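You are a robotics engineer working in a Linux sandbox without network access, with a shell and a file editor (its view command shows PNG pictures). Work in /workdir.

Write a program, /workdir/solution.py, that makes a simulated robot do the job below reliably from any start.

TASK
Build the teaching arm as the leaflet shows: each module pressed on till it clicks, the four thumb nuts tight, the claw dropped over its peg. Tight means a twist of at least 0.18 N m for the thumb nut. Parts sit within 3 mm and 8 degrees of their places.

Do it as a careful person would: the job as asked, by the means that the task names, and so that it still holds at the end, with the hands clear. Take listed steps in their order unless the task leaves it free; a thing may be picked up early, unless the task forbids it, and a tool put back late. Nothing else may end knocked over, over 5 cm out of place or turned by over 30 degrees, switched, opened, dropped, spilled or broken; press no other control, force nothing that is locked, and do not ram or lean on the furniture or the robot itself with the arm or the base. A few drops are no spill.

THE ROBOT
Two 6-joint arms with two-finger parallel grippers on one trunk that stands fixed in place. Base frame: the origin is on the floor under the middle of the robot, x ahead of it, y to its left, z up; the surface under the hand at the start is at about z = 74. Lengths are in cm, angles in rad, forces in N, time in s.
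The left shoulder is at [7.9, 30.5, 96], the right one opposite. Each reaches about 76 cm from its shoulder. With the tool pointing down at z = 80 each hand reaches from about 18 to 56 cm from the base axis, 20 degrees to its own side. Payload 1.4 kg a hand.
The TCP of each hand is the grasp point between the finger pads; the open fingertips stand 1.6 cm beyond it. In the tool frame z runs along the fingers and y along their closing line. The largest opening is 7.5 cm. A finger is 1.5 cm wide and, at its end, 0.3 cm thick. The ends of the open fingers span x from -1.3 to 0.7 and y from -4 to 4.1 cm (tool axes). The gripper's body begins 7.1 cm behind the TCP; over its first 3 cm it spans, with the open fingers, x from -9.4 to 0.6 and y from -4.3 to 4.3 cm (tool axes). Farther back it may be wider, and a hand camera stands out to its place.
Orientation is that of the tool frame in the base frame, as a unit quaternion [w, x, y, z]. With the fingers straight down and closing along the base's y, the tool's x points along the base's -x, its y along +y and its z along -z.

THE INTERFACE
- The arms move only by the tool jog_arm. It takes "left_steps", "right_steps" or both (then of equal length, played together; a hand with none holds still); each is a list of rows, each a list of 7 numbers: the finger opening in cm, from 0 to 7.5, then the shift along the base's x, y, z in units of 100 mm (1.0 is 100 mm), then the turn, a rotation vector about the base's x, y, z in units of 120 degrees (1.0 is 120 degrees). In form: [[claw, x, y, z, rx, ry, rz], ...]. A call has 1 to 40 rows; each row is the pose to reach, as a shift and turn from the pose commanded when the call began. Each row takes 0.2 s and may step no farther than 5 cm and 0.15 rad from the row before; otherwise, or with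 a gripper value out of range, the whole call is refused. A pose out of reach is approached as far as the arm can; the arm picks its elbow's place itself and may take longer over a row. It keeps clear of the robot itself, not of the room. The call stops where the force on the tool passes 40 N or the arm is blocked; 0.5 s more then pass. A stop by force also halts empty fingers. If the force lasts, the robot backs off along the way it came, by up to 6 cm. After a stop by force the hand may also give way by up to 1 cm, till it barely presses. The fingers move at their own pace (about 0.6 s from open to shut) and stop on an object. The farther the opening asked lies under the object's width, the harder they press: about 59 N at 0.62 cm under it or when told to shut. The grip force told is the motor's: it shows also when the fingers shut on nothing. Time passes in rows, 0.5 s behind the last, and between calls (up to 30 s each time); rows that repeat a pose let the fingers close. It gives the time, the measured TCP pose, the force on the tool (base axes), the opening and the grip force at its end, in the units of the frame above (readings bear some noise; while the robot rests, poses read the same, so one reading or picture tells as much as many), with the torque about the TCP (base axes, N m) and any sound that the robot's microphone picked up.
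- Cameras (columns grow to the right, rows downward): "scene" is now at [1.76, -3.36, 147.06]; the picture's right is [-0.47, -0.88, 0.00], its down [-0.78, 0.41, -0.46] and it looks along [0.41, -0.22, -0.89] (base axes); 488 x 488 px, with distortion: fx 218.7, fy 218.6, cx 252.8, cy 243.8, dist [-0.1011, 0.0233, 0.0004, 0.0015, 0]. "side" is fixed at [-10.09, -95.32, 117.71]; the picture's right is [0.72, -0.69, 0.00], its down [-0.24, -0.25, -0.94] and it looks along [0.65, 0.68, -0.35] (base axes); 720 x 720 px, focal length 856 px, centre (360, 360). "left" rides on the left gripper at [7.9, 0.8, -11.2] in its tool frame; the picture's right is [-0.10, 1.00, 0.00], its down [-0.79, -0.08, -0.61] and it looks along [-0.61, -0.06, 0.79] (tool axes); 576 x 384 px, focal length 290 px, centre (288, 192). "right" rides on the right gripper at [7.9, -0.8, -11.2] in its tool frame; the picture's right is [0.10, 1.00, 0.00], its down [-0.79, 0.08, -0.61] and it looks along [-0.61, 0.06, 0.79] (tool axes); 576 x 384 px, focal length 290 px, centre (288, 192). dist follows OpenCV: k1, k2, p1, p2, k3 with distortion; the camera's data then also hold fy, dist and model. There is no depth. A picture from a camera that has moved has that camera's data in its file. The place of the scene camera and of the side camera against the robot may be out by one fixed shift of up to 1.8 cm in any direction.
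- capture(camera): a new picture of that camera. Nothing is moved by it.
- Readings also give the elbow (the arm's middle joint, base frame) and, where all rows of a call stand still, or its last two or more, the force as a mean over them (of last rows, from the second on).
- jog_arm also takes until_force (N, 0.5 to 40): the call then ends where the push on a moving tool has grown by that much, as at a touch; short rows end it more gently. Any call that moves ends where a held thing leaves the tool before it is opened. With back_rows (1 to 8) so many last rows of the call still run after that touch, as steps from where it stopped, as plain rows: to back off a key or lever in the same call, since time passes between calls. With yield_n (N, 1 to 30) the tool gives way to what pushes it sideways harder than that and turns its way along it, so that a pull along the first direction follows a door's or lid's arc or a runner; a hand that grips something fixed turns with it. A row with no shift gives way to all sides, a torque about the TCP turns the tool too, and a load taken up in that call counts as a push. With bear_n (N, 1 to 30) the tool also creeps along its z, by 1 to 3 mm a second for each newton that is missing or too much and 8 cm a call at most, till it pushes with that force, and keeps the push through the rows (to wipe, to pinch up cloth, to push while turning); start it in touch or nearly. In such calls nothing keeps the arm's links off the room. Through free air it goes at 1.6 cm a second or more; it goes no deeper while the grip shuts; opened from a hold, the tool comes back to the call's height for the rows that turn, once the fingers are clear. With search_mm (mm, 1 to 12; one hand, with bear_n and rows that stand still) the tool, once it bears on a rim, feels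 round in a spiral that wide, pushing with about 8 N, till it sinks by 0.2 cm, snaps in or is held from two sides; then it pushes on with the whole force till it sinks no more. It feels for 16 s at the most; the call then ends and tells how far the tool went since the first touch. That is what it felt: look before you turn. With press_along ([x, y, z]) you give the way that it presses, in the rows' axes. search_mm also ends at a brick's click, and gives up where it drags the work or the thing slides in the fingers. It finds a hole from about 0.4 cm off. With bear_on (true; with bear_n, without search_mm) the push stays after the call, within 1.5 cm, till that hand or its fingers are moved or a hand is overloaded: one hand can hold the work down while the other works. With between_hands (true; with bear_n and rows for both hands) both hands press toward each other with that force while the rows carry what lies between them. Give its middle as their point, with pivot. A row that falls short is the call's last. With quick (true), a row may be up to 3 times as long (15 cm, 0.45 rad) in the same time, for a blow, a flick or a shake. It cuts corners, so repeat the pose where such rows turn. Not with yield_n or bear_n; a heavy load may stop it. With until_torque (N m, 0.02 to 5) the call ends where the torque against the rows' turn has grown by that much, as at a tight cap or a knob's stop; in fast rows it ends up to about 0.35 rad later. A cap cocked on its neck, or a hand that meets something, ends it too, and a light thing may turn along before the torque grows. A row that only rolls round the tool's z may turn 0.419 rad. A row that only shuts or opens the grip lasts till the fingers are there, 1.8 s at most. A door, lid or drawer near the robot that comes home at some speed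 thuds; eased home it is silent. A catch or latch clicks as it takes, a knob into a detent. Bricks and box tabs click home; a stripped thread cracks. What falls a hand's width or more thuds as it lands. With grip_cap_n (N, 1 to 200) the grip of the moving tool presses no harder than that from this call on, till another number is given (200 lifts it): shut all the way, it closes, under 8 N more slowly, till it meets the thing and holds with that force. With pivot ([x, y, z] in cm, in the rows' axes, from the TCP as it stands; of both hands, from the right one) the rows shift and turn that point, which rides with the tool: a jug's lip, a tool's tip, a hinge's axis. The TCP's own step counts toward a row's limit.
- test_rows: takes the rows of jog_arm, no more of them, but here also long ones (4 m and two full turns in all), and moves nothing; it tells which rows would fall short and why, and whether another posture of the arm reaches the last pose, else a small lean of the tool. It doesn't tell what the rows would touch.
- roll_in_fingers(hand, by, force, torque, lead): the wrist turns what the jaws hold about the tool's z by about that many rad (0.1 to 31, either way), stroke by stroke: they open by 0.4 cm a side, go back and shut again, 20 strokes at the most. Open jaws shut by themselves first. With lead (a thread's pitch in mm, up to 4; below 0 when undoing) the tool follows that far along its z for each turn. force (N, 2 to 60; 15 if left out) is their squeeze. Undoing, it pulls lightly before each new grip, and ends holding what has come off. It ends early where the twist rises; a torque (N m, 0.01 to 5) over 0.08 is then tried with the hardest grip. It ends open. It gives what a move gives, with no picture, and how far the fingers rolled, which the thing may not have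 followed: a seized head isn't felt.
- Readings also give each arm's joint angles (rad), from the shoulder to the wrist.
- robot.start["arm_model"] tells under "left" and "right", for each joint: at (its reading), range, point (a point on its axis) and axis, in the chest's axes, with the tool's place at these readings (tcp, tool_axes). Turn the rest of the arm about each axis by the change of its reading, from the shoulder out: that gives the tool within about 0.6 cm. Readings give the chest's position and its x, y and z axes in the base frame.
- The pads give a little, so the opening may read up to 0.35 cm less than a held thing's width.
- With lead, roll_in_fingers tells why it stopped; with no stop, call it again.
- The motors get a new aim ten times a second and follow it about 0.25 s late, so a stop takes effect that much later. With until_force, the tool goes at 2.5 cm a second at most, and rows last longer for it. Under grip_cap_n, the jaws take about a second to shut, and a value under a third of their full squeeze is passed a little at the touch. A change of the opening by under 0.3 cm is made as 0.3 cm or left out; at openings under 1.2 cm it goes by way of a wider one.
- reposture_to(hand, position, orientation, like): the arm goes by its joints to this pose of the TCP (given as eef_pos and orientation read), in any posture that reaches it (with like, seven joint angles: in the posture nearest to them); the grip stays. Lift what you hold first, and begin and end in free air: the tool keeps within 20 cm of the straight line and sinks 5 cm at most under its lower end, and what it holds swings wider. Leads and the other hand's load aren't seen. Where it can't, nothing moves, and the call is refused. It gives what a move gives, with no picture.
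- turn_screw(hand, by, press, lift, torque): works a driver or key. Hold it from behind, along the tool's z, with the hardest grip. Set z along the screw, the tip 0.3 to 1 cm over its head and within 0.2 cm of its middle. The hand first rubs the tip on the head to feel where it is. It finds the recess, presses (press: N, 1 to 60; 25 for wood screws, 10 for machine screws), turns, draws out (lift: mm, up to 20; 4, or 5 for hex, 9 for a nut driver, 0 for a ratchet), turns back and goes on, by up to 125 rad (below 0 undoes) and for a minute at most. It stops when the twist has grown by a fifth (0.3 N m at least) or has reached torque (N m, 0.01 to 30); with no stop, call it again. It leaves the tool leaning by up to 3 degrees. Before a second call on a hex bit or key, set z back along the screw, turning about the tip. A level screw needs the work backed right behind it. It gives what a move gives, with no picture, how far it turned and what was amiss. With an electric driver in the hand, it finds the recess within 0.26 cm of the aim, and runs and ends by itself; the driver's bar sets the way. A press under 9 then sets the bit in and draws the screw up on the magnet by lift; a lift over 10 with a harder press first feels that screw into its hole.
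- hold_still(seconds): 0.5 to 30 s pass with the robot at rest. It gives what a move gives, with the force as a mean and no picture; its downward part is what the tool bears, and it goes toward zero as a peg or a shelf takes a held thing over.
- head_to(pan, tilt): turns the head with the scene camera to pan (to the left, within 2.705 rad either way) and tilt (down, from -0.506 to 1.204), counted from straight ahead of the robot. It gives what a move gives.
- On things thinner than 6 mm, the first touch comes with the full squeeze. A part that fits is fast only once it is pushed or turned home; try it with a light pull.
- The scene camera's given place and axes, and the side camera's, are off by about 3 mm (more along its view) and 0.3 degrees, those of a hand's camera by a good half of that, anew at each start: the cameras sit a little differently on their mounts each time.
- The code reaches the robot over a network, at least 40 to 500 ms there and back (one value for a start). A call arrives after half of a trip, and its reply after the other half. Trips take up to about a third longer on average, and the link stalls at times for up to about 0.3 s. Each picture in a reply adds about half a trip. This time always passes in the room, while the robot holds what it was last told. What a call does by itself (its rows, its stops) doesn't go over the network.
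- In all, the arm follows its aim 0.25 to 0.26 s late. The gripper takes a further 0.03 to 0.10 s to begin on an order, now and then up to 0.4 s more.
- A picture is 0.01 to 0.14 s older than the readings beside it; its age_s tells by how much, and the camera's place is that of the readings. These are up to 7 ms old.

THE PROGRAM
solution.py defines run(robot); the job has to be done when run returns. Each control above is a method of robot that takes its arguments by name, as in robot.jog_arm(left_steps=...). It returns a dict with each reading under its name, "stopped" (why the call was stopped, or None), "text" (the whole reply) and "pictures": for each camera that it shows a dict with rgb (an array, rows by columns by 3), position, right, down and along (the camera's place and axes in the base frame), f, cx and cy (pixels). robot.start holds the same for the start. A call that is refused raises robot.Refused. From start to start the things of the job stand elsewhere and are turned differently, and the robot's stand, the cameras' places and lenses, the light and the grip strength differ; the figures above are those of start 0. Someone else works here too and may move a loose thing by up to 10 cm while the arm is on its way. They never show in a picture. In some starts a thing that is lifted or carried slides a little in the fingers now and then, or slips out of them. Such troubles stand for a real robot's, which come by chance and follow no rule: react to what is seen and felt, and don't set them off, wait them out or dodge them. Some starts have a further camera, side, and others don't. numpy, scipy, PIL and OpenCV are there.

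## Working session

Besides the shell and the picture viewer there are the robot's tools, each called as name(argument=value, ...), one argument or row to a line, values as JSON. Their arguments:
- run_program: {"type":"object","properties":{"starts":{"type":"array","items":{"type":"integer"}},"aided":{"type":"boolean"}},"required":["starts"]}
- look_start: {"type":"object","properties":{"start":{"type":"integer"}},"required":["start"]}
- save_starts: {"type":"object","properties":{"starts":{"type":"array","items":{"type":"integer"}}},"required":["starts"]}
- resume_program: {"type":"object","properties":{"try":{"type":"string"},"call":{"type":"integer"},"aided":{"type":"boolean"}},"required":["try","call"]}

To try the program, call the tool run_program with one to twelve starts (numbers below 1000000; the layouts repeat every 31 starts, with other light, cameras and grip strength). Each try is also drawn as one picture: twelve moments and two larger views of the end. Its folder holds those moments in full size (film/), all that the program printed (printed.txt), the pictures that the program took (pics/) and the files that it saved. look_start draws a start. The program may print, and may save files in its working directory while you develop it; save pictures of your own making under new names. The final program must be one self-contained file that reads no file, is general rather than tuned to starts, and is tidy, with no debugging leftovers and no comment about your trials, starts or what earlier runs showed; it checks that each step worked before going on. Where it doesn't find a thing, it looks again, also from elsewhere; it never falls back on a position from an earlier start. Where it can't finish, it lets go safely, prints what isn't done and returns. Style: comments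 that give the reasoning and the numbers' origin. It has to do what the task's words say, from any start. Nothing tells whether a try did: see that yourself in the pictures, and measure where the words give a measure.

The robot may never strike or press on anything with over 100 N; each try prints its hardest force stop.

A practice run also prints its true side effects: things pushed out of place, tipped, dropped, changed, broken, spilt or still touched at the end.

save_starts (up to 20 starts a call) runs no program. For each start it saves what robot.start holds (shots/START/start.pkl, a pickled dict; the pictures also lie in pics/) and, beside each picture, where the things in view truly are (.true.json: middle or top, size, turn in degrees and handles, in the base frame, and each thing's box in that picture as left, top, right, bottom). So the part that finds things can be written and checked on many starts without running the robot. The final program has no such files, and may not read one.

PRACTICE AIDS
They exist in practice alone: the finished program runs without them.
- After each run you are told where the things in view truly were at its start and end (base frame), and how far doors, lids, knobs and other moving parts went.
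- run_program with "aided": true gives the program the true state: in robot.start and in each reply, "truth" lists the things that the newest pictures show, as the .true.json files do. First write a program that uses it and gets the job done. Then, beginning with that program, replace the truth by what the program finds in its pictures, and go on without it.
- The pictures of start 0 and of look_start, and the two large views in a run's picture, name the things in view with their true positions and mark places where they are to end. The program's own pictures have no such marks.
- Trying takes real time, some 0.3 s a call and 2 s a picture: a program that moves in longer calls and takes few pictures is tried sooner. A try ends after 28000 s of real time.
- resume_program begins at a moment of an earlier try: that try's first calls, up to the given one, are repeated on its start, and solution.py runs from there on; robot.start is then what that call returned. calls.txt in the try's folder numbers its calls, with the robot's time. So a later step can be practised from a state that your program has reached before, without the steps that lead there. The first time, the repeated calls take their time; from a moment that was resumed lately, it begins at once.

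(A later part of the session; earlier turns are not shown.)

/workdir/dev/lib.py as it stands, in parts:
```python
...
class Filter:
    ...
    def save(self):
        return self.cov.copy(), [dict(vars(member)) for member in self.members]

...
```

View /workdir/runs/042_start352/film.png

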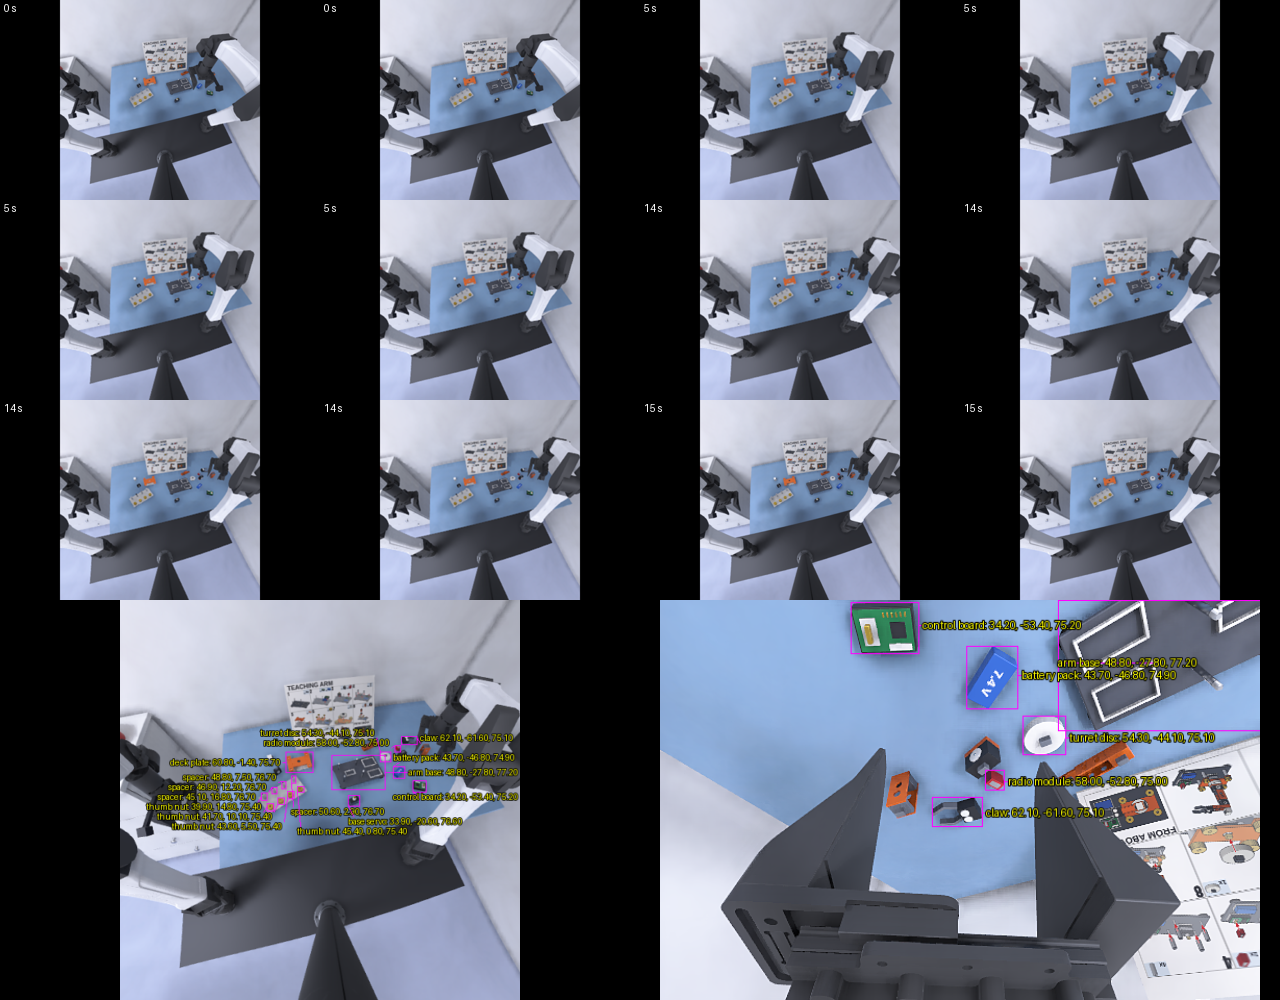

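```bash
cd /workdir; cat src/f_world.py
```

```text
# ---------------------------------------------------------------- finding and following things

# The tray holds a row of spacers and a row of nuts, 5 cm apart.
TRAY_SLOTS = {f'{kind} {n + 1}': pose((7.5 - 5 * n, y, TRAY_TOP))
              for kind, y in (('spacer', 2.8), ('nut', -2.8)) for n in range(4)}
# Large and many-coloured things are sought first, so that small ones can't be seen in them.
SOUGHT = ['base', 'tray', 'deck', 'board', 'battery', 'radio', 'disc', 'forearm', 'upper',
          'claw', 'shoulder', 'servo', 'elbow', 'head']
# The heights of the level tops on which a part may come to lie.
PLATEAUS = {'tray': TRAY_TOP, 'stand': STAND_TOP, 'base': BASE_TOP, 'deck': .55}
# The kit is laid out with its x to the robot's right, give or take 45 degrees.
LAID_OUT = about(2, np.arange(-145, -30, 11) * DEG)
ALL_ROUND = about(2, np.arange(0, 360, 12) * DEG)
SHOVED = about(2, np.arange(-48, 49, 8) * DEG)
HALF_TURN = pose(yaw=np.pi)
FLAT_STEPS = [0, 1, 5]          # the ways in which a thing can move on a level surface
# How far a part may slide between the pads, in the tool's axes: all but along the closing line.
SLIDE = np.array([.4, .03, .4, DEG, 10 * DEG, DEG])
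# The share of a thing's expected edges that shows when it is where it is thought to be is
# about 0.8, and under 0.4 when it is not.
SURE, LIKELY, ASTRAY = .6, .5, .45


def best_pose(evidence, shape, poses, spread, rounds=5, views=1):
    """The best of the poses in the given pictures, bettered by ever smaller random steps.

    spread gives the steps' axes and sizes, a row for each. Returns a merit (1: the whole shape
    shows in its own colours, in that many views at least) and the pose.
    """
    def score(poses, thinning=1):
        return sum(np.array(e.score(shape, poses, thinning)) for e in evidence)

    # A fifth of the surface points is enough to pick the hundred best of many.
    if len(poses) > 100:
        rough = np.concatenate([score(poses[i:i + 500], 5)[0] for i in range(0, len(poses), 500)])
        poses = poses[np.argsort(-rough)[:100]]
    chance, middle = np.random.default_rng(0), pose(shape.middle)
    for size in .65 ** np.arange(rounds + 1):
        scores = score(poses)
        best, (gain, shown, whole) = poses[scores[0].argmax()], scores[:, scores[0].argmax()]
        steps = size * chance.normal(size=(40, len(spread))) @ spread
        steps[0] = 0
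        poses = np.array([nudged(best @ middle, step) for step in steps]) @ inv(middle)
    return gain / 3 / max(shown, .8 * views * whole / len(evidence)), best


class World:
    """The arms and the things on the table, kept up to date from hand-camera pictures."""

    def __init__(self, robot):
        self.kalman = Filter()
        self.arms = [Arm(robot, side, self.kalman) for side in ('right', 'left')]
        self.things = {name: Thing(self.kalman, name)
                       for name in SOUGHT + ['leaflet', 'stand'] + list(TRAY_SLOTS)}
        for name, slot in TRAY_SLOTS.items():
            self[name].rest_on(self['tray'], slot, spread6(.04, .02, .5, 0))
        self['stand'].rest_on(self['deck'], pose(-UP * STAND_TOP), spread6(.05, 0, 0, 1))

    def __getitem__(self, name):
        return self.things[name]

    def known(self, but=()):
        return [t for t in self.things.values() if t.known and t not in but]

    def family(self, thing):
        """The thing and all that stands on it."""
        return [t for t in self.things.values()
                if t is thing or t.found and thing in t.chain() and t.name != 'stand']

    def ground(self, places):
        """The height of the level surface under each place."""
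        level = np.full(len(places), TABLE_Z)
        for thing in self.known():
            if thing.name in PLATEAUS:
                inside = (abs(move(inv(thing.pose), places)[:, :2]) < thing.shape.high[:2]).all(1)
                level[inside] = np.maximum(level[inside], thing.pose[2, 3] + PLATEAUS[thing.name])
        return level

    # ---- following

    def study(self, arm, view):
        """Updates all from a picture; returns how well it bears out each thing that it shows.

        Eight good edge points are the least to judge a thing by. One that is astray would pull the
        others with it, so the fit is made again without it.
        """
        things = [t for t in self.known() if t.name not in ('leaflet', 'stand')]
        supports = {}
        while True:
            others = self.known(but=things)
            step, drop, edges = fit_edges(self.kalman, view, arm.camera, things, lambda: [
                (t.shape, t.pose) for t in others] + arm.hand_items())
            for thing, found in edges.items():
                thing.edge_weight = found.trust.sum()
            clear = {t: e.support() for t, e in edges.items() if t.edge_weight > 8}
            supports.update(clear)
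            astray = [t for t in clear if clear[t] < ASTRAY]
            if not astray:
                self.kalman.settle(drop)
                self.edges = edges; snap(self, arm, view, supports)     #DEV
                return supports
            self.kalman.shift(-step)
            things = [t for t in things if t not in astray]

    def shown(self, thing, supports):
        return max(supports.get(t, 0) for t in self.family(thing))

    def confirm(self, arm, view, supports, thing):
        """Makes sure that the picture shows the thing, and what it stands on, where they are."""
        for doubted in dict.fromkeys([thing.chain()[-1], thing]):
            if self.shown(doubted, supports) >= SURE:
                continue
            if self.relock(arm, view, doubted) or self.find(doubted, [(arm, view)]):
                supports = self.study(arm, view)
            elif self.shown(doubted, supports) < LIKELY:
                doubted.found = False
                raise Setback(f'the {doubted.name} is not where it was')
        # A neighbour that has been moved has to be found too, or the hand might run into it.
        for stray, support in supports.items():
            near = np.linalg.norm(stray.pose[:3, 3] - arm.tool.pose[:3, 3]) < 25
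            if support < .25 and near and stray.parent is None and stray is not thing:
                if not self.relock(arm, view, stray):
                    self.find(stray, [(arm, view)])

    def follow_held(self, arm, view):
        """As study, allowing that the thing in the hand has slid along the pads."""
        thing, before = arm.held, self.kalman.save()
        supports = self.study(arm, view)
        # With too few of its edges in sight, a wrong place would do as well as the right one.
        if thing not in supports:
            return supports
        # From one picture to the next a held part's support varies by less than an eighth.
        if supports[thing] < max(SURE, .88 * thing.support):
            best, least = self.kalman.save(), max(SURE - .05, supports[thing] + .04)
            most = supports[thing] * thing.edge_weight
            # Its weight draws it straight down, and edges are caught from half such a step off.
            for fall, roll in itertools.product((0, .7, 1.4, 2.1), (0, 12 * DEG, -12 * DEG)):
                self.kalman.restore(before)
                pad = PAD - fall * arm.tool.pose[2, :3] * [1, 0, 1]
                thing.local = pose(pad, about(1, roll)) @ pose(-PAD) @ thing.local
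                self.kalman.loosen(thing, SLIDE)
                slid = self.study(arm, view)
                support, far = slid.get(thing, 0), bool(fall or roll)
                matched = support * thing.edge_weight
                log('   slide', fall, round(roll / DEG), fmt(step_between(before[1][self.kalman.members.index(thing)]['local'], thing.local)), round(float(support), 2), round(float(thing.edge_weight)), 'most %.0f' % most, 'least %.2f' % least)   #DEV
                # Of so many far guesses one looks better by chance, or by hiding the edges that fit
                # worst; so it has to match clearly more of them, both in share and in number.
                if support > least + .08 * far and matched > most * (1 + .2 * far):
                    best, most, supports = self.kalman.save(), matched, slid
                if supports[thing] > SURE:
                    break
            self.kalman.restore(best)
        thing.support = supports[thing]
        return supports

    # ---- searching

    def evidence(self, arm, view, but=()):
        return Evidence(view, arm.camera.pose,
                        [(t.shape, t.pose) for t in self.known(but)] + arm.hand_items())

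    def whole_shape(self, thing):
        family = self.family(thing)
        if len(family) == 1:
            return thing.shape
        return Shape([solid for t in family for solid in t.shape.placed(inv(thing.pose) @ t.pose)])

    def may_lie_at(self, spots):
        """Whether spots are within an arm's 76 cm, before the robot and off the white leaflet."""
        reach = np.min([np.linalg.norm((spots - arm.foot)[:, :2], axis=1) for arm in self.arms], 0)
        free = (reach < 77) & (spots[:, 0] > 20)
        if self['leaflet'].known:
            x, y, _ = move(inv(self['leaflet'].pose), spots).T
            free &= (x < 0) | (abs(y) > 23)
        return free

    def search(self, thing, evidence, turns, level, near=None):
        """How well and where the thing shows best in the pictures, lying at this level."""
        shape = self.whole_shape(thing)
        # The grid is so fine that some guess overlaps the true place by nine tenths or so.
        cell = .3 + .06 * shape.radius
        height = level + np.ptp(shape.extent(turns[0, 2])) / 2
        spots = np.vstack([e.spots(shape, height) for e in evidence])[:, :2]
        spots = cell * np.unique((spots / cell).round(), axis=0)
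        spots = np.c_[spots, np.full(len(spots), height)]
        keep = self.may_lie_at(spots)
        if near is not None:
            keep &= np.linalg.norm((spots - near)[:, :2], axis=1) < 2.5
        if thing.name not in PLATEAUS:
            keep &= abs(self.ground(spots) - level) < .1
        if not keep.any():
            return 0, None
        poses = pose(spots[keep, None], turns).reshape(-1, 4, 4) @ pose(-shape.middle)
        return best_pose(evidence, shape, poses, np.diag(spread6(.6 * cell, 0, 0, 6))[FLAT_STEPS])

    def relock(self, arm, view, thing):
        """Catches a thing that is a centimetre or two off, too far for its edges to be followed."""
        spread = spread6(1, .3 if thing.parent else 0, 0, 8)
        saved, shape = self.kalman.save(), self.whole_shape(thing)
        axes = thing.parent.pose[:3, :3] if thing.parent else np.eye(3)
        steps = np.diag(np.hypot(spread, spread6(0, .3, 0, 0))) @ np.kron(np.eye(2), axes.T)
        poses = np.array([nudged(thing.pose, step)
                          for step in np.random.default_rng(0).normal(size=(400, 6)) @ steps])
        _, T = best_pose([self.evidence(arm, view, self.family(thing))], shape, poses, steps / 2)
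        seen = inv(arm.camera.pose) @ T
        self.kalman.loosen(thing, spread)
        self.kalman.loosen(arm, .1 * np.array(arm.ERROR_SPREAD))
        thing.found = True
        # Colours place a thing three times better across the picture than in depth.
        thing.insist(arm.camera, seen, [.2, .2, .6] + [4 * DEG] * 3)
        support = self.shown(thing, self.study(arm, view))
        log('   relock', thing.name, round(float(support), 2), thing.pose[:3, 3], rest_of(thing.pose), round(yaw_of(thing.pose) / DEG))   #DEV
        if support < SURE:
            self.kalman.restore(saved)
        return support >= SURE

    def guesses(self, thing, evidence, rests, near):
        """The poses in which the pictures' colours may show a lost thing that lies flat."""
        shape = self.whole_shape(thing)
        levels = {TABLE_Z} | {round(t.pose[2, 3] + PLATEAUS[t.name], 1) for t in self.known()
                              if t.name in PLATEAUS and thing.name not in ('base', 'tray')}
        if thing.name == 'deck':
            levels = {TABLE_Z, TABLE_Z + STAND_TOP}
        # A part of the base may look like its other end, but a shove turns it only so far.
        turns = SHOVED @ thing.pose[:3, :3] if thing.name == 'base' else ALL_ROUND
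        for rest, level in itertools.product(rests, levels):
            merit, T = self.search(thing, evidence, turns @ RESTS[rest], level, near)
            # A fifth of full merit is worth a look; a boxy thing may fit in each quarter turn.
            if merit > .2:
                yield T
                middle = pose(move(T, shape.middle))
                for quarter in range(1, 4) if thing.name != 'base' else []:
                    turned = middle @ pose(yaw=quarter * np.pi / 2) @ inv(middle) @ T[None]
                    yield best_pose(evidence, shape, turned,
                                    np.diag(spread6(.3, 0, 0, 2))[FLAT_STEPS], rounds=3)[1]

    @staticmethod
    def propped_guesses(thing, evidence, near):
        """As guesses, for a thing that leans on another at any angle."""
        shape, chance = thing.shape, np.random.default_rng(0)
        for _ in range(12):
            turns = Rotation.random(1500, chance).as_matrix()
            poses = pose(near + .4 * chance.normal(size=(1500, 3)), turns) @ pose(-shape.middle)
            _, T = best_pose(evidence, shape, poses, np.diag(spread6(.4, .4, 12, 12)), rounds=7)
            near = (near + move(T, shape.middle)) / 2
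            yield T

    @staticmethod
    def shortlist(thing, shape, evidence, poses):
        """The guesses that cover the most of the thing's colours, each only once."""
        gains = [sum(e.cover(shape, e.to_camera @ T) for e in evidence) for T in poses]
        kept = []
        for k in np.argsort(gains)[::-1]:
            # Of poses that look just alike, it is in the one that is the least turn from its last.
            T = max(poses[k] @ look_alikes(thing.kind),
                    key=lambda alike: (alike * thing.pose)[:3, :3].sum())
            steps = [step_between(T, other) / spread6(1, .5, 15, 50) for other in kept]
            if gains[k] > .5 * max(gains) and all(abs(step).max() > 1 for step in steps):
                kept.append(T)
        return kept[:1 + 3 * len(evidence)]

    def find(self, thing, shots, rests=(0,), least=SURE, near=None, propped=False):
        """Searches pictures (arm, view) for a thing that has been moved and lies in such a way.

        Colours tell little of black from grey, or of the height; so the edges judge each guess.
        """
        saved = best = self.kalman.save()
        thing.found, evidence, most = False, [], (0, 0)
        for arm, view in shots:
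            arm.recall(view)
            evidence.append(self.evidence(arm, view))
        poses = list(self.guesses(thing, evidence, rests, near))
        poses += self.propped_guesses(thing, evidence, near) if propped else []
        for T in self.shortlist(thing, self.whole_shape(thing), evidence, poses):
            self.kalman.restore(saved)
            # One picture can't tell height and lean, so there the table has to give them.
            level = len(shots) == 1 and lean_of(T) < .1 and T[2, 3] < TABLE_Z + .1
            thing.rest_on(None, T, spread6(1, .05, .5, 6) if level else spread6(.6, .35, 5, 6))
            verdict = self.weigh(thing, shots, evidence)
            if verdict > most:
                best, most = self.kalman.save(), verdict
        found = most[1] >= least
        self.kalman.restore(best if found else saved)
        if found and lean_of(thing.pose) < 5 * DEG and thing.pose[2, 3] < TABLE_Z + .25:
            thing.insist(None, thing.shape.on_table(thing.pose), spread6(9, .05, .5, 90))
        return found

    def weigh(self, thing, shots, evidence):
        """Fits a guess to the pictures; returns a score to compare it by, and its mean support."""
        for arm, view in shots[1:]:
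            arm.recall(view)
            self.study(arm, view)
        shown, edges, colours = [], 0, 0
        for (arm, view), e in zip(shots, evidence):
            arm.recall(view)
            supports = self.study(arm, view)
            shown.append(self.shown(thing, supports))
            edges += sum((supports[t] - ASTRAY) * t.edge_weight
                         for t in self.family(thing) if t in supports)
            colours += e.cover(self.whole_shape(thing), inv(arm.camera.pose) @ thing.pose)
        support = sum(shown) / max(1, np.count_nonzero(shown))
        log('   trial', thing.name, rest_of(thing.pose), thing.pose[:3, 3], round(yaw_of(thing.pose @ pose(R=RESTS[rest_of(thing.pose)].T)) / DEG), 'lean %.0f' % (np.arccos((RESTS[:, 2] @ thing.pose[2, :3]).max()) / DEG), 'support %.2f edges %.1f colours %.0f' % (support, edges, colours))   #DEV
        # For a true guess the colours' sum is some forty times that of the edges.
        return edges + colours / 40, support

    def read_peg(self, arm, view, disc):
        """Only its small peg shows how the round disc is turned, so that takes a near picture."""
        to_camera = inv(arm.camera.pose)
        table = to_camera @ pose(UP * TABLE_Z)
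        poses, fits = disc.pose @ pose(yaw=np.arange(-90, 90, 4) * DEG), []
        for T in to_camera @ poses:
            edges = Edges(view, [(DISC_PEG, T), (DISC_BODY, T)], 0, table, 3)
            if edges.count:
                edges.system(T, .7)
            fits.append(edges.support() if edges.count else 0)
        T = poses[np.argmax(np.roll(fits, -1) + 2 * np.array(fits) + np.roll(fits, 1))]
        # The peg looks the same half a turn on; the disc lies as the rest of the kit does.
        if T[1, 0] > 0:
            T = T @ HALF_TURN
        log('   peg', round(yaw_of(disc.pose) / DEG), round(yaw_of(T) / DEG))   #DEV
        if abs(step_between(disc.pose, T)[5]) > 4.5 * DEG:
            disc.rest_on(None, T, spread6(.2, .05, .5, 5))
            self.study(arm, view)

    # ---- the first look round

    @staticmethod
    def take_tint(arm, views):
        """Takes the table's colour from the pictures' top rows, which show little else."""
        tint = np.median(np.vstack([view.features[:100:3, ::3] for view in views]), (0, 1))
        arm.table_tint = arm.table_tint + tint
        for view in views:
            view.features -= tint

    def sight_base(self, arm, view):
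        arm.recall(view)
        base = self['base']
        return self.search(base, [self.evidence(arm, view, but=[base])], LAID_OUT, TABLE_Z)

    def place_leaflet(self, evidence):
        """It stands behind the base, facing the robot: table shows round its foot, but not in it.

        On a half-centimetre map of the bare table, a band 3 cm to each side of the foot's outline
        is tried 8 to 35 cm behind the base, up to 18 cm aside and turned by up to 14 degrees.
        """
        origin = self['base'].pose[:3, 3] + [0, -50, 0]
        places = origin + np.moveaxis(np.mgrid[0:55:.5, 0:100:.5, 0:1][..., 0], 0, -1)
        bare = np.max([e.shows_table(places) for e in evidence], 0)
        rim = np.mgrid[-2.75:8:.5, -23.5:24, 0:1].reshape(3, -1).T
        inward = np.minimum(rim[:, 0], LEAFLET_WIDTH / 2 - abs(rim[:, 1]))
        rim, inward = rim[inward < 3], inward[inward < 3]
        x, y, z, yaw = np.mgrid[8:35, 32:69, 0:1, -14:15:2].reshape(4, -1)
        poses = pose(np.c_[x, y, z], yaw=yaw * DEG)
        rows, columns, _ = (2 * move_each(poses, rim)).round().astype(int).T
        T = poses[(np.sign(inward) @ bare[rows, columns]).argmin()]
        self['leaflet'].rest_on(None, pose(origin) @ T, np.zeros(6))
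        for e in evidence:
            e.explain([(self['leaflet'].shape, self['leaflet'].pose)])

    def survey(self, shots):
        """Finds every thing from pictures (arm, view) of the whole table."""
        base, lying = self['base'], spread6(1, .02, .1, 6)
        # The base's known shape first tells each arm how far off its readings are.
        for arm in self.arms:
            views = [view for owner, view in shots if owner is arm]
            self.take_tint(arm, views)
            finds = [self.sight_base(arm, view) for view in views]
            order = np.argsort([-merit for merit, _ in finds])
            merit, T = finds[order[0]]
            log('base merits', arm.side, np.array([m for m, _ in finds]))   #DEV
            if merit > .15:
                arm.recall(views[order[0]])
                seen = inv(arm.camera.pose) @ T
                if not base.known:
                    base.rest_on(None, T, spread6(10, .02, .1, 60))
                # The search took the readings at their word, so its find is this rough.
                base.insist(arm.camera, seen, [.6, .6, 2.] + [6 * DEG] * 3)
                for k in order:
                    arm.recall(views[k])
                    self.study(arm, views[k])
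        evidence = []
        for arm, view in shots:
            arm.recall(view)
            evidence.append(self.evidence(arm, view))
        self.place_leaflet(evidence)
        for name in SOUGHT[1:]:
            thing = self[name]
            level = TABLE_Z + (STAND_TOP if name == 'deck' else 0)
            finds = [self.search(thing, [e], LAID_OUT, level) for e in evidence]
            # A look-alike seldom shows at the same spot from elsewhere.
            finds = [best_pose(evidence, self.whole_shape(thing), T[None],
                               np.diag(lying)[FLAT_STEPS] / 2, rounds=2, views=2)
                     for merit, T in finds if merit > .2]
            merit, T = max(finds, key=lambda find: find[0], default=(0, None))
            thing.merit = round(float(merit), 2)   #DEV
            if merit > 0:
                before = self.known()
                thing.rest_on(None, T, lying)
                for e in evidence:
                    e.explain([(t.shape, t.pose) for t in self.known(but=before)])
        for arm, view in shots:
            arm.recall(view)
            for thing, support in self.study(arm, view).items():
                thing.support = max(thing.support, support)
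        log('survey', {n: (getattr(self[n], 'merit', 0), round(float(self[n].support), 2)) for n in SOUGHT})   #DEV
        for name in SOUGHT[1:]:
            self[name].found &= self[name].support > ASTRAY
```

```bash
cd /workdir; sed -n 1,260p src/h_job.py
```

```text
# ---------------------------------------------------------------- setting a part on

class Hunt:
    """Where a socket may truly take its peg, given where it was seen to stand on the rim."""

    STEP = .02
    GRID = np.stack(np.meshgrid(*[np.arange(-15, 16) * STEP] * 2), -1)
    PLAY = .06          # the clearance of the kit's joints, and about the scatter of a move

    def __init__(self, cov):
        self.odds = np.exp(-.5 * (self.GRID @ np.linalg.inv(cov) * self.GRID).sum(-1))

    def missed(self, at):
        """A quarter of the odds stay, as the picture may have been wrong about the spot."""
        self.odds *= 1 - .75 * np.exp(-(abs(self.GRID - at).max(-1) / self.PLAY) ** 4)

    def best(self):
        chance = cv2.GaussianBlur(self.odds, (0, 0), self.PLAY / self.STEP)
        return self.GRID.reshape(-1, 2)[chance.argmax()]


def watch(world, arm, touched=False):
    """A picture with a part in the hand. A touch bends the arm in ways that it doesn't read."""
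    thing, kalman = arm.held, world.kalman
    kalman.loosen(thing, [.01, .005, .01, .1 * DEG, .25 * DEG, .1 * DEG])      # creep in the pads
    if touched:
        kalman.loosen(arm.tool, spread6(.08, .08, .25, .25))
        kalman.loosen(world['base'], spread6(.03, 0, 0, .2))
    view = arm.capture()
    return view, world.follow_held(arm, view)


def let_go(arm, opening, distance, rest=None, ease=None):
    """Opens and draws back along the fingers from the pose rest, after easing to a command."""
    arm.held = None
    rest, ease = arm.tool.pose if rest is None else rest, arm.aim if ease is None else ease
    poses = np.array(arm.line([back(rest, distance)], 1.1, start=rest))
    rows = [ease] * 3 + arm.rows_for(poses[arm.room(arm.joints_for(poses)) > -.05])
    arm.jog(rows + rows[-1:], [arm.opening] * 2 + [opening] * (len(rows) - 1))
    arm.unsettle(0)


class Fitting:
    """Sets the part that a hand holds onto its seat.

    Heights count from the seat, so a part stands on the rim at its depth. A picture gives them to
    about a millimetre: it is in when 1.8 mm lower than the rim, and home when under 1.3 mm high.
    """

    # Blur makes the held part look a little larger, and so nearer to the camera, than it is.
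    NEARER = .04

    def __init__(self, world, part, plan, engaged):
        self.world, self.part, self.plan, self.arm = world, part, plan, plan.arm
        self.thing, self.host = world[part.name], world[part.host]
        self.seat = part.seat @ plan.spin
        self.aside = np.zeros(2)
        # Whether the part is on its peg, and the pose and command at which the hand leaves it.
        self.engaged, self.rest, self.ease = engaged, None, None

    def in_hand(self):
        ray = unit(self.thing.local[:3, 3] - self.arm.camera.local[:3, 3])
        return pose(self.NEARER * ray) @ self.thing.local

    def goal(self, height, aside=None, twist=0.):
        """The tool's pose that has the part this high over its seat."""
        aside = self.aside if aside is None else aside
        return (self.host.pose @ pose((*aside, height)) @ self.seat @ pose(yaw=twist)
                @ inv(self.in_hand()))

    def see(self, touched=False):
        """The part's shift from its seat, from a new picture."""
        view, supports = watch(self.world, self.arm, touched)
        if not touched:
            self.world.confirm(self.arm, view, supports, self.world['base'])
        if self.thing.support < .3 and not self.engaged:
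            raise Setback('it does not show in the hand')
        T = inv(self.host.pose) @ self.arm.tool.pose @ self.in_hand()
        log('  see', sys._getframe(1).f_code.co_name, 'T' if touched else 'F', fmt(step_between(self.seat, T)), 'F', self.arm.force, 'aim', self.aside, 'ray', unit(move(inv(self.host.pose), self.thing.pose[:3, 3]) - move(inv(self.host.pose), self.arm.camera.pose[:3, 3])))   #DEV
        return T[:3, 3] - self.seat[:3, 3]

    def bear(self, force):
        return self.arm.give(-UP * force, self.thing.pose[:3, 3])

    def enter(self):
        """Gets the socket over its peg: aims by eye, lowers, and tries again after a miss.

        The joints have no chamfer and little more play than a move of the arm scatters. A command
        4.5 mm below the rim presses with 5 to 10 N, enough to go in and too little to click.
        """
        arm, depth = self.arm, self.part.depth
        self.see()
        hunt = None
        for _ in range(12):
            # Coming from above leaves the joints' friction as it will be on the way down.
            over = [self.goal(depth + 1.2)] if hunt else []
            for _ in range(3):
                arm.steer(*over, self.goal(depth + .7), stride=.6)
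                over, shift = [], self.see()
                # In free air the joints' friction reads as 4 N at the most.
                if arm.force[2] > 9 and shift[2] > depth + .3:
                    self.world.kalman.loosen(self.thing, SLIDE)
                    raise Setback('it meets something on its way down')
                if np.linalg.norm(shift[:2] - self.aside) < .35 and shift[2] > depth + .2:
                    break
            if not hunt:
                # The filter's doubt is doubled, and 0.4 mm added for what the shapes are off by.
                slopes = self.thing.within(self.host)[1][:2]
                hunt = Hunt(2 * slopes @ self.world.kalman.cov @ slopes.T + .04 ** 2 * np.eye(2))
            arm.steer(self.goal(depth + .45), self.goal(depth - .45), stride=.2, free=False)
            # A part that is held by its bare peg would turn in the fingers if it were dragged.
            for may_slide in (self.plan.grip.hold.width > 1.38, False):
                shift = self.see(touched=True)
                if self.part.clicks and -.18 <= shift[2] - depth < -.05:
                    # A push fit can hold it up just inside, where it looks as on the rim.
                    rows = arm.rows_for([self.goal(depth - .45, .7 * shift[:2])])
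                    arm.jog([rows[0] + self.bear(6)] * 2)
                    shift = self.see(touched=True)
                if self.is_in(shift):
                    return
                if shift[2] < depth + .15:
                    hunt.missed(shift[:2])
                self.aside = hunt.best()
                if not may_slide or shift[2] > depth + .35:
                    break
                self.slide(shift[:2])
        raise Setback('it does not go onto its seat')

    def is_in(self, shift):
        if self.part.kind == 'nut':
            return self.over_stud(shift) and self.catch_thread(shift)
        self.engaged = shift[2] < self.part.depth - .18 and np.linalg.norm(shift[:2]) < .35
        if self.engaged:
            # Most of the offset that shows now is the picture's error, so the push keeps to it.
            self.aside = .7 * shift[:2]
        return self.engaged

    def slide(self, start):
        """Drags the part from the rim across the socket's place and back, bearing on it lightly.

        The soft arm winds up by about half a centimetre before the part follows.
        """
        way = self.aside - start
        far = np.linalg.norm(way) + .55
        spots = [start + unit(way) * s for s in np.r_[np.arange(.1, far, .11), far, far]]
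        poses = [self.goal(self.part.depth - .1, spot) for spot in spots + [self.aside]]
        self.arm.jog([q + self.bear(3.5) for q in self.arm.rows_for(poses)])

    def over_stud(self, shift):
        """A picture tells least about distance, so only a miss across the line of sight counts."""
        miss = shift - UP * min(shift[2], self.part.depth)
        sight = unit((self.thing.pose - self.arm.camera.pose)[:3, 3]) @ self.host.pose[:3, :3]
        return miss[2] < .2 and np.linalg.norm(np.cross(miss, sight)) < .12

    def catch_thread(self, shift):
        """Gives the nut its first turn, and tries with a light pull whether it has taken."""
        arm, aside, low = self.arm, .7 * shift[:2], shift[2] - .1
        rows = arm.rows_for([self.goal(low, aside, FIRST_TURN * k / 7) for k in range(1, 8)])
        self.engaged, self.rest, self.ease = True, self.goal(low, aside, FIRST_TURN), rows[-1]
        arm.jog([q + self.bear(4) for q in rows + rows[-1:]])
        height = self.see(touched=True)[2]
        # Its faces look alike, but the thread takes from only one; else it slides down the stud.
        if height < self.part.depth / 2:
            self.engaged, self.thing.local = False, self.thing.shape.overturned(self.thing.local)
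            raise Setback('it is upside down', blame=False)
        # This raises a loose nut by about 0.4 cm.
        arm.jog([arm.rows_for([raised(self.rest, .16)])[0] - self.bear(3.5)] * 2)
        self.engaged = self.see(touched=True)[2] < height + .15
        return self.engaged

    def push(self):
        """Pushes the part home: till it clicks, or as hard as its kind needs."""
        arm, part = self.arm, self.part
        # The stiffest click takes 24 N, and the arm stops by itself at 40 N. The soft arm may give
        # only half of the force that is asked, so the asking goes up as the reading falls short.
        enough = {'spacer': 0, 'claw': 0, 'deck': 8, 'battery': 20}.get(part.kind, 29)
        for _ in range(4):
            self.rest = self.goal(0)
            rows = arm.rows_for(arm.line([self.rest], .45))
            # Friction leaves the hand bearing a little at that command, so it can't undo a click.
            self.ease, rows = rows[-1], [q + self.bear(2.5) for q in rows]
            force, goal = 2.5, min(enough, 20) + 2
            while goal < 56:
                rows += [self.ease + self.bear(f) for f in np.arange(goal, force, -6)[::-1]]
                arm.jog(rows + rows[-1:])
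                log('  push', goal, arm.force, arm.clicks, fmt(step_between(self.rest, arm.tool.pose)))   #DEV
                if arm.clicks or arm.force[2] > enough - 1 or enough < 10:
                    break
                if arm.force[2] < 8 and arm.tool.pose[2, 3] < self.rest[2, 3] - 1.2:
                    self.engaged = self.world['base'].found = False
                    raise Setback('there is nothing under it')
                rows, force, goal = [], goal, goal + np.clip(enough + 2 - arm.force[2], 3, 8)
            if arm.clicks:
                return
            if enough > 10:
                arm.jog([self.ease + self.bear(4)] * 2)
            shift = self.see(touched=True)
            # A spacer drops the last bit by itself.
            if shift[2] < (.7 if part.kind == 'spacer' else .13) and not part.clicks:
                return
            if shift[2] < .13 and self.pull(.15) < .15:
                return
            if shift[2] > part.depth - .1:
                self.engaged = False
                break
            self.wiggle(shift[2])
        # Left perched on the tip of its peg it would fall, so it is taken off if it will come.
        if self.engaged and part.clicks and not arm.clicks and shift[2] > part.depth / 2:
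            self.engaged = self.pull(part.depth + .3) < part.depth
        raise Setback('it does not go home')

    def pull(self, height):
        """Pulls lightly toward this height; returns the height that the part comes to."""
        self.arm.jog([self.arm.rows_for([self.goal(height)])[0] - self.bear(2.5)] * 3)
        return self.see(touched=True)[2]

    def wiggle(self, height):
        """Frees a part that sticks on its way down."""
        angles = np.arange(1, 17) * np.pi / 4
        poses = [self.goal(height - .1, .3 * np.array([np.cos(a), np.sin(a)]), DEG * np.sin(a / 2))
                 for a in angles] + [self.goal(height - .1, np.zeros(2))]
        self.arm.jog([q + self.bear(5) for q in self.arm.rows_for(poses)])
        self.aside = np.zeros(2)

    def leave(self, height, doubt):
        """Lets go of the part on its peg, and looks at how high it has stayed."""
        thing = self.thing
        thing.rest_on(self.host, raised(self.seat, height), spread6(.07, doubt, .7, 1.5))
        self.world.kalman.loosen(self.world['base'], spread6(.1, 0, 0, .6))
        let_go(self.arm, self.plan.release, self.plan.grip.standoff - 1, self.rest, self.ease)
        support = self.world.study(self.arm, self.arm.capture()).get(thing, SURE)
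        log('  released', fmt(step_between(self.seat, thing.local)), round(float(support), 2), 'clicks', self.arm.clicks)   #DEV
        # A click is proof enough, and a spacer can't leave its stud.
        if support < .3 and not self.arm.clicks and self.part.kind != 'spacer':
            thing.found = False
            raise Setback('it does not show on its seat')

    def run(self):
        arm, part = self.arm, self.part
        arm.clicks = 0
        try:
            if not self.engaged:
                self.enter()
            if part.kind != 'nut':
                self.push()
        except Setback:
            # Moving off with a part that is on its peg would drag the whole base along.
            if self.engaged:
                self.rest = self.ease = None
                self.thing.fitted = part.kind in ('nut', 'spacer') or arm.clicks > 0
                self.leave({'nut': part.depth, 'spacer': 0}.get(part.kind, part.depth / 2), .3)
            else:
                arm.steer(raised(arm.tool.pose, 2.), free=False)
            raise
        self.thing.fitted = True
        self.leave(part.depth - .08 if part.kind == 'nut' else 0, .15)
```

```bash
cd /workdir; python - <<'E'
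from PIL import Image
import glob
d='runs/042_start352/pics/'
fs=['002_right','005_right','007_right','010_right']
W=Image.new('RGB',(1152,768+488))
for i,f in enumerate(fs):
    W.paste(Image.open(d+f+'.png'),((i%2)*576,(i//2)*384))
W.paste(Image.open(d+'000_scene.png'),(0,768))
W.paste(Image.open(d+'000_side.png').resize((488,488)),(500,768))
W.save('v/s352.png')
E
ls shots | wc -l; ls dev; cat dev/ed.py
```

```text
31
W0.pkl
W1.pkl
W10.pkl
W11.pkl
W12.pkl
W13.pkl
W14.pkl
W15.pkl
W16.pkl
W17.pkl
W18.pkl
W19.pkl
W2.pkl
W20.pkl
W21.pkl
W22.pkl
W23.pkl
W24.pkl
W25.pkl
W26.pkl
W27.pkl
W29.pkl
W3.pkl
W4.pkl
W5.pkl
W6.pkl
W7.pkl
W8.pkl
W9.pkl
__pycache__
a.txt
an2.py
an3.py
an4.py
arm.py
astcmp.py
b.txt
ba0.py
ba1.py
ba2.py
brief.py
cam0_0.pkl
cam0_18.pkl
cam0_24.pkl
col.json
col.py
col0.json
col2.py
coldata.pkl
coldata2.pkl
comp.py
core.py
e1.py
e2.py
e3.py
e4.py
e5.py
ed.py
final.py
final_before.py
final_out.py
fr.pkl
fr.py
howmany.json
kin.py
kk.py
lagan.py
lay.py
leaf.py
lg.sh
lib.py
m_cam.py
m_common.py
m_drop.py
m_e1.py
m_e2.py
m_e3.py
m_e4.py
m_e5.py
m_e6.py
m_e7.py
m_e8.py
m_far.py
m_flip.py
m_full.py
m_mix.py
m_res.py
m_survey.py
m_sv.py
m_x.py
mk.py
names.py
ovs.py
par.json
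q1.py
q2.py
q3.py
q4.py
q5.py
rec.py
res.py
resume.json
shapes.py
showcalls.py
state.pkl
sv1.pkl
sv11.pkl
sv14.pkl
sv17.pkl
sv2.pkl
sv21.pkl
sv26.pkl
sv29.pkl
sv3.pkl
sv5.pkl
sv7.pkl
sv9.pkl
sv_sum.py
t1.py
t_218.py
t_303.py
t_a.py
t_b.py
t_c.py
t_d.py
t_ex.py
t_far.py
t_fin.py
t_g.py
t_h.py
t_h2.py
t_hand.py
t_id.py
t_k.py
t_land.py
t_leaf.py
t_leaf2.py
t_nut.py
t_nut2.py
t_off.py
t_oor.py
t_p.py
t_p2.py
t_peg.py
t_pl.py
t_plan.py
t_r.py
t_rad.py
t_sd.py
t_sl.py
t_slip.py
t_sp.py
t_survey.py
t_sv.py
t_sw.py
t_top.py
t_w.py
t_x.py
t_y.py
t_z.py
tools.py
vis.py
vw.py
def sub(f,a,b):
    p='/workdir/src/'+f; s=open(p).read(); assert s.count(a)==1,(f,a[:70],s.count(a)); open(p,'w').write(s.replace(a,b))
def cut(f,a,z,b):
    """replace from the start of a up to (not including) z"""
    p='/workdir/src/'+f; s=open(p).read(); assert s.count(a)==1,(f,a[:70],s.count(a)); i=s.index(a); j=s.index(z,i+len(a)); open(p,'w').write(s[:i]+b+s[j:])
```

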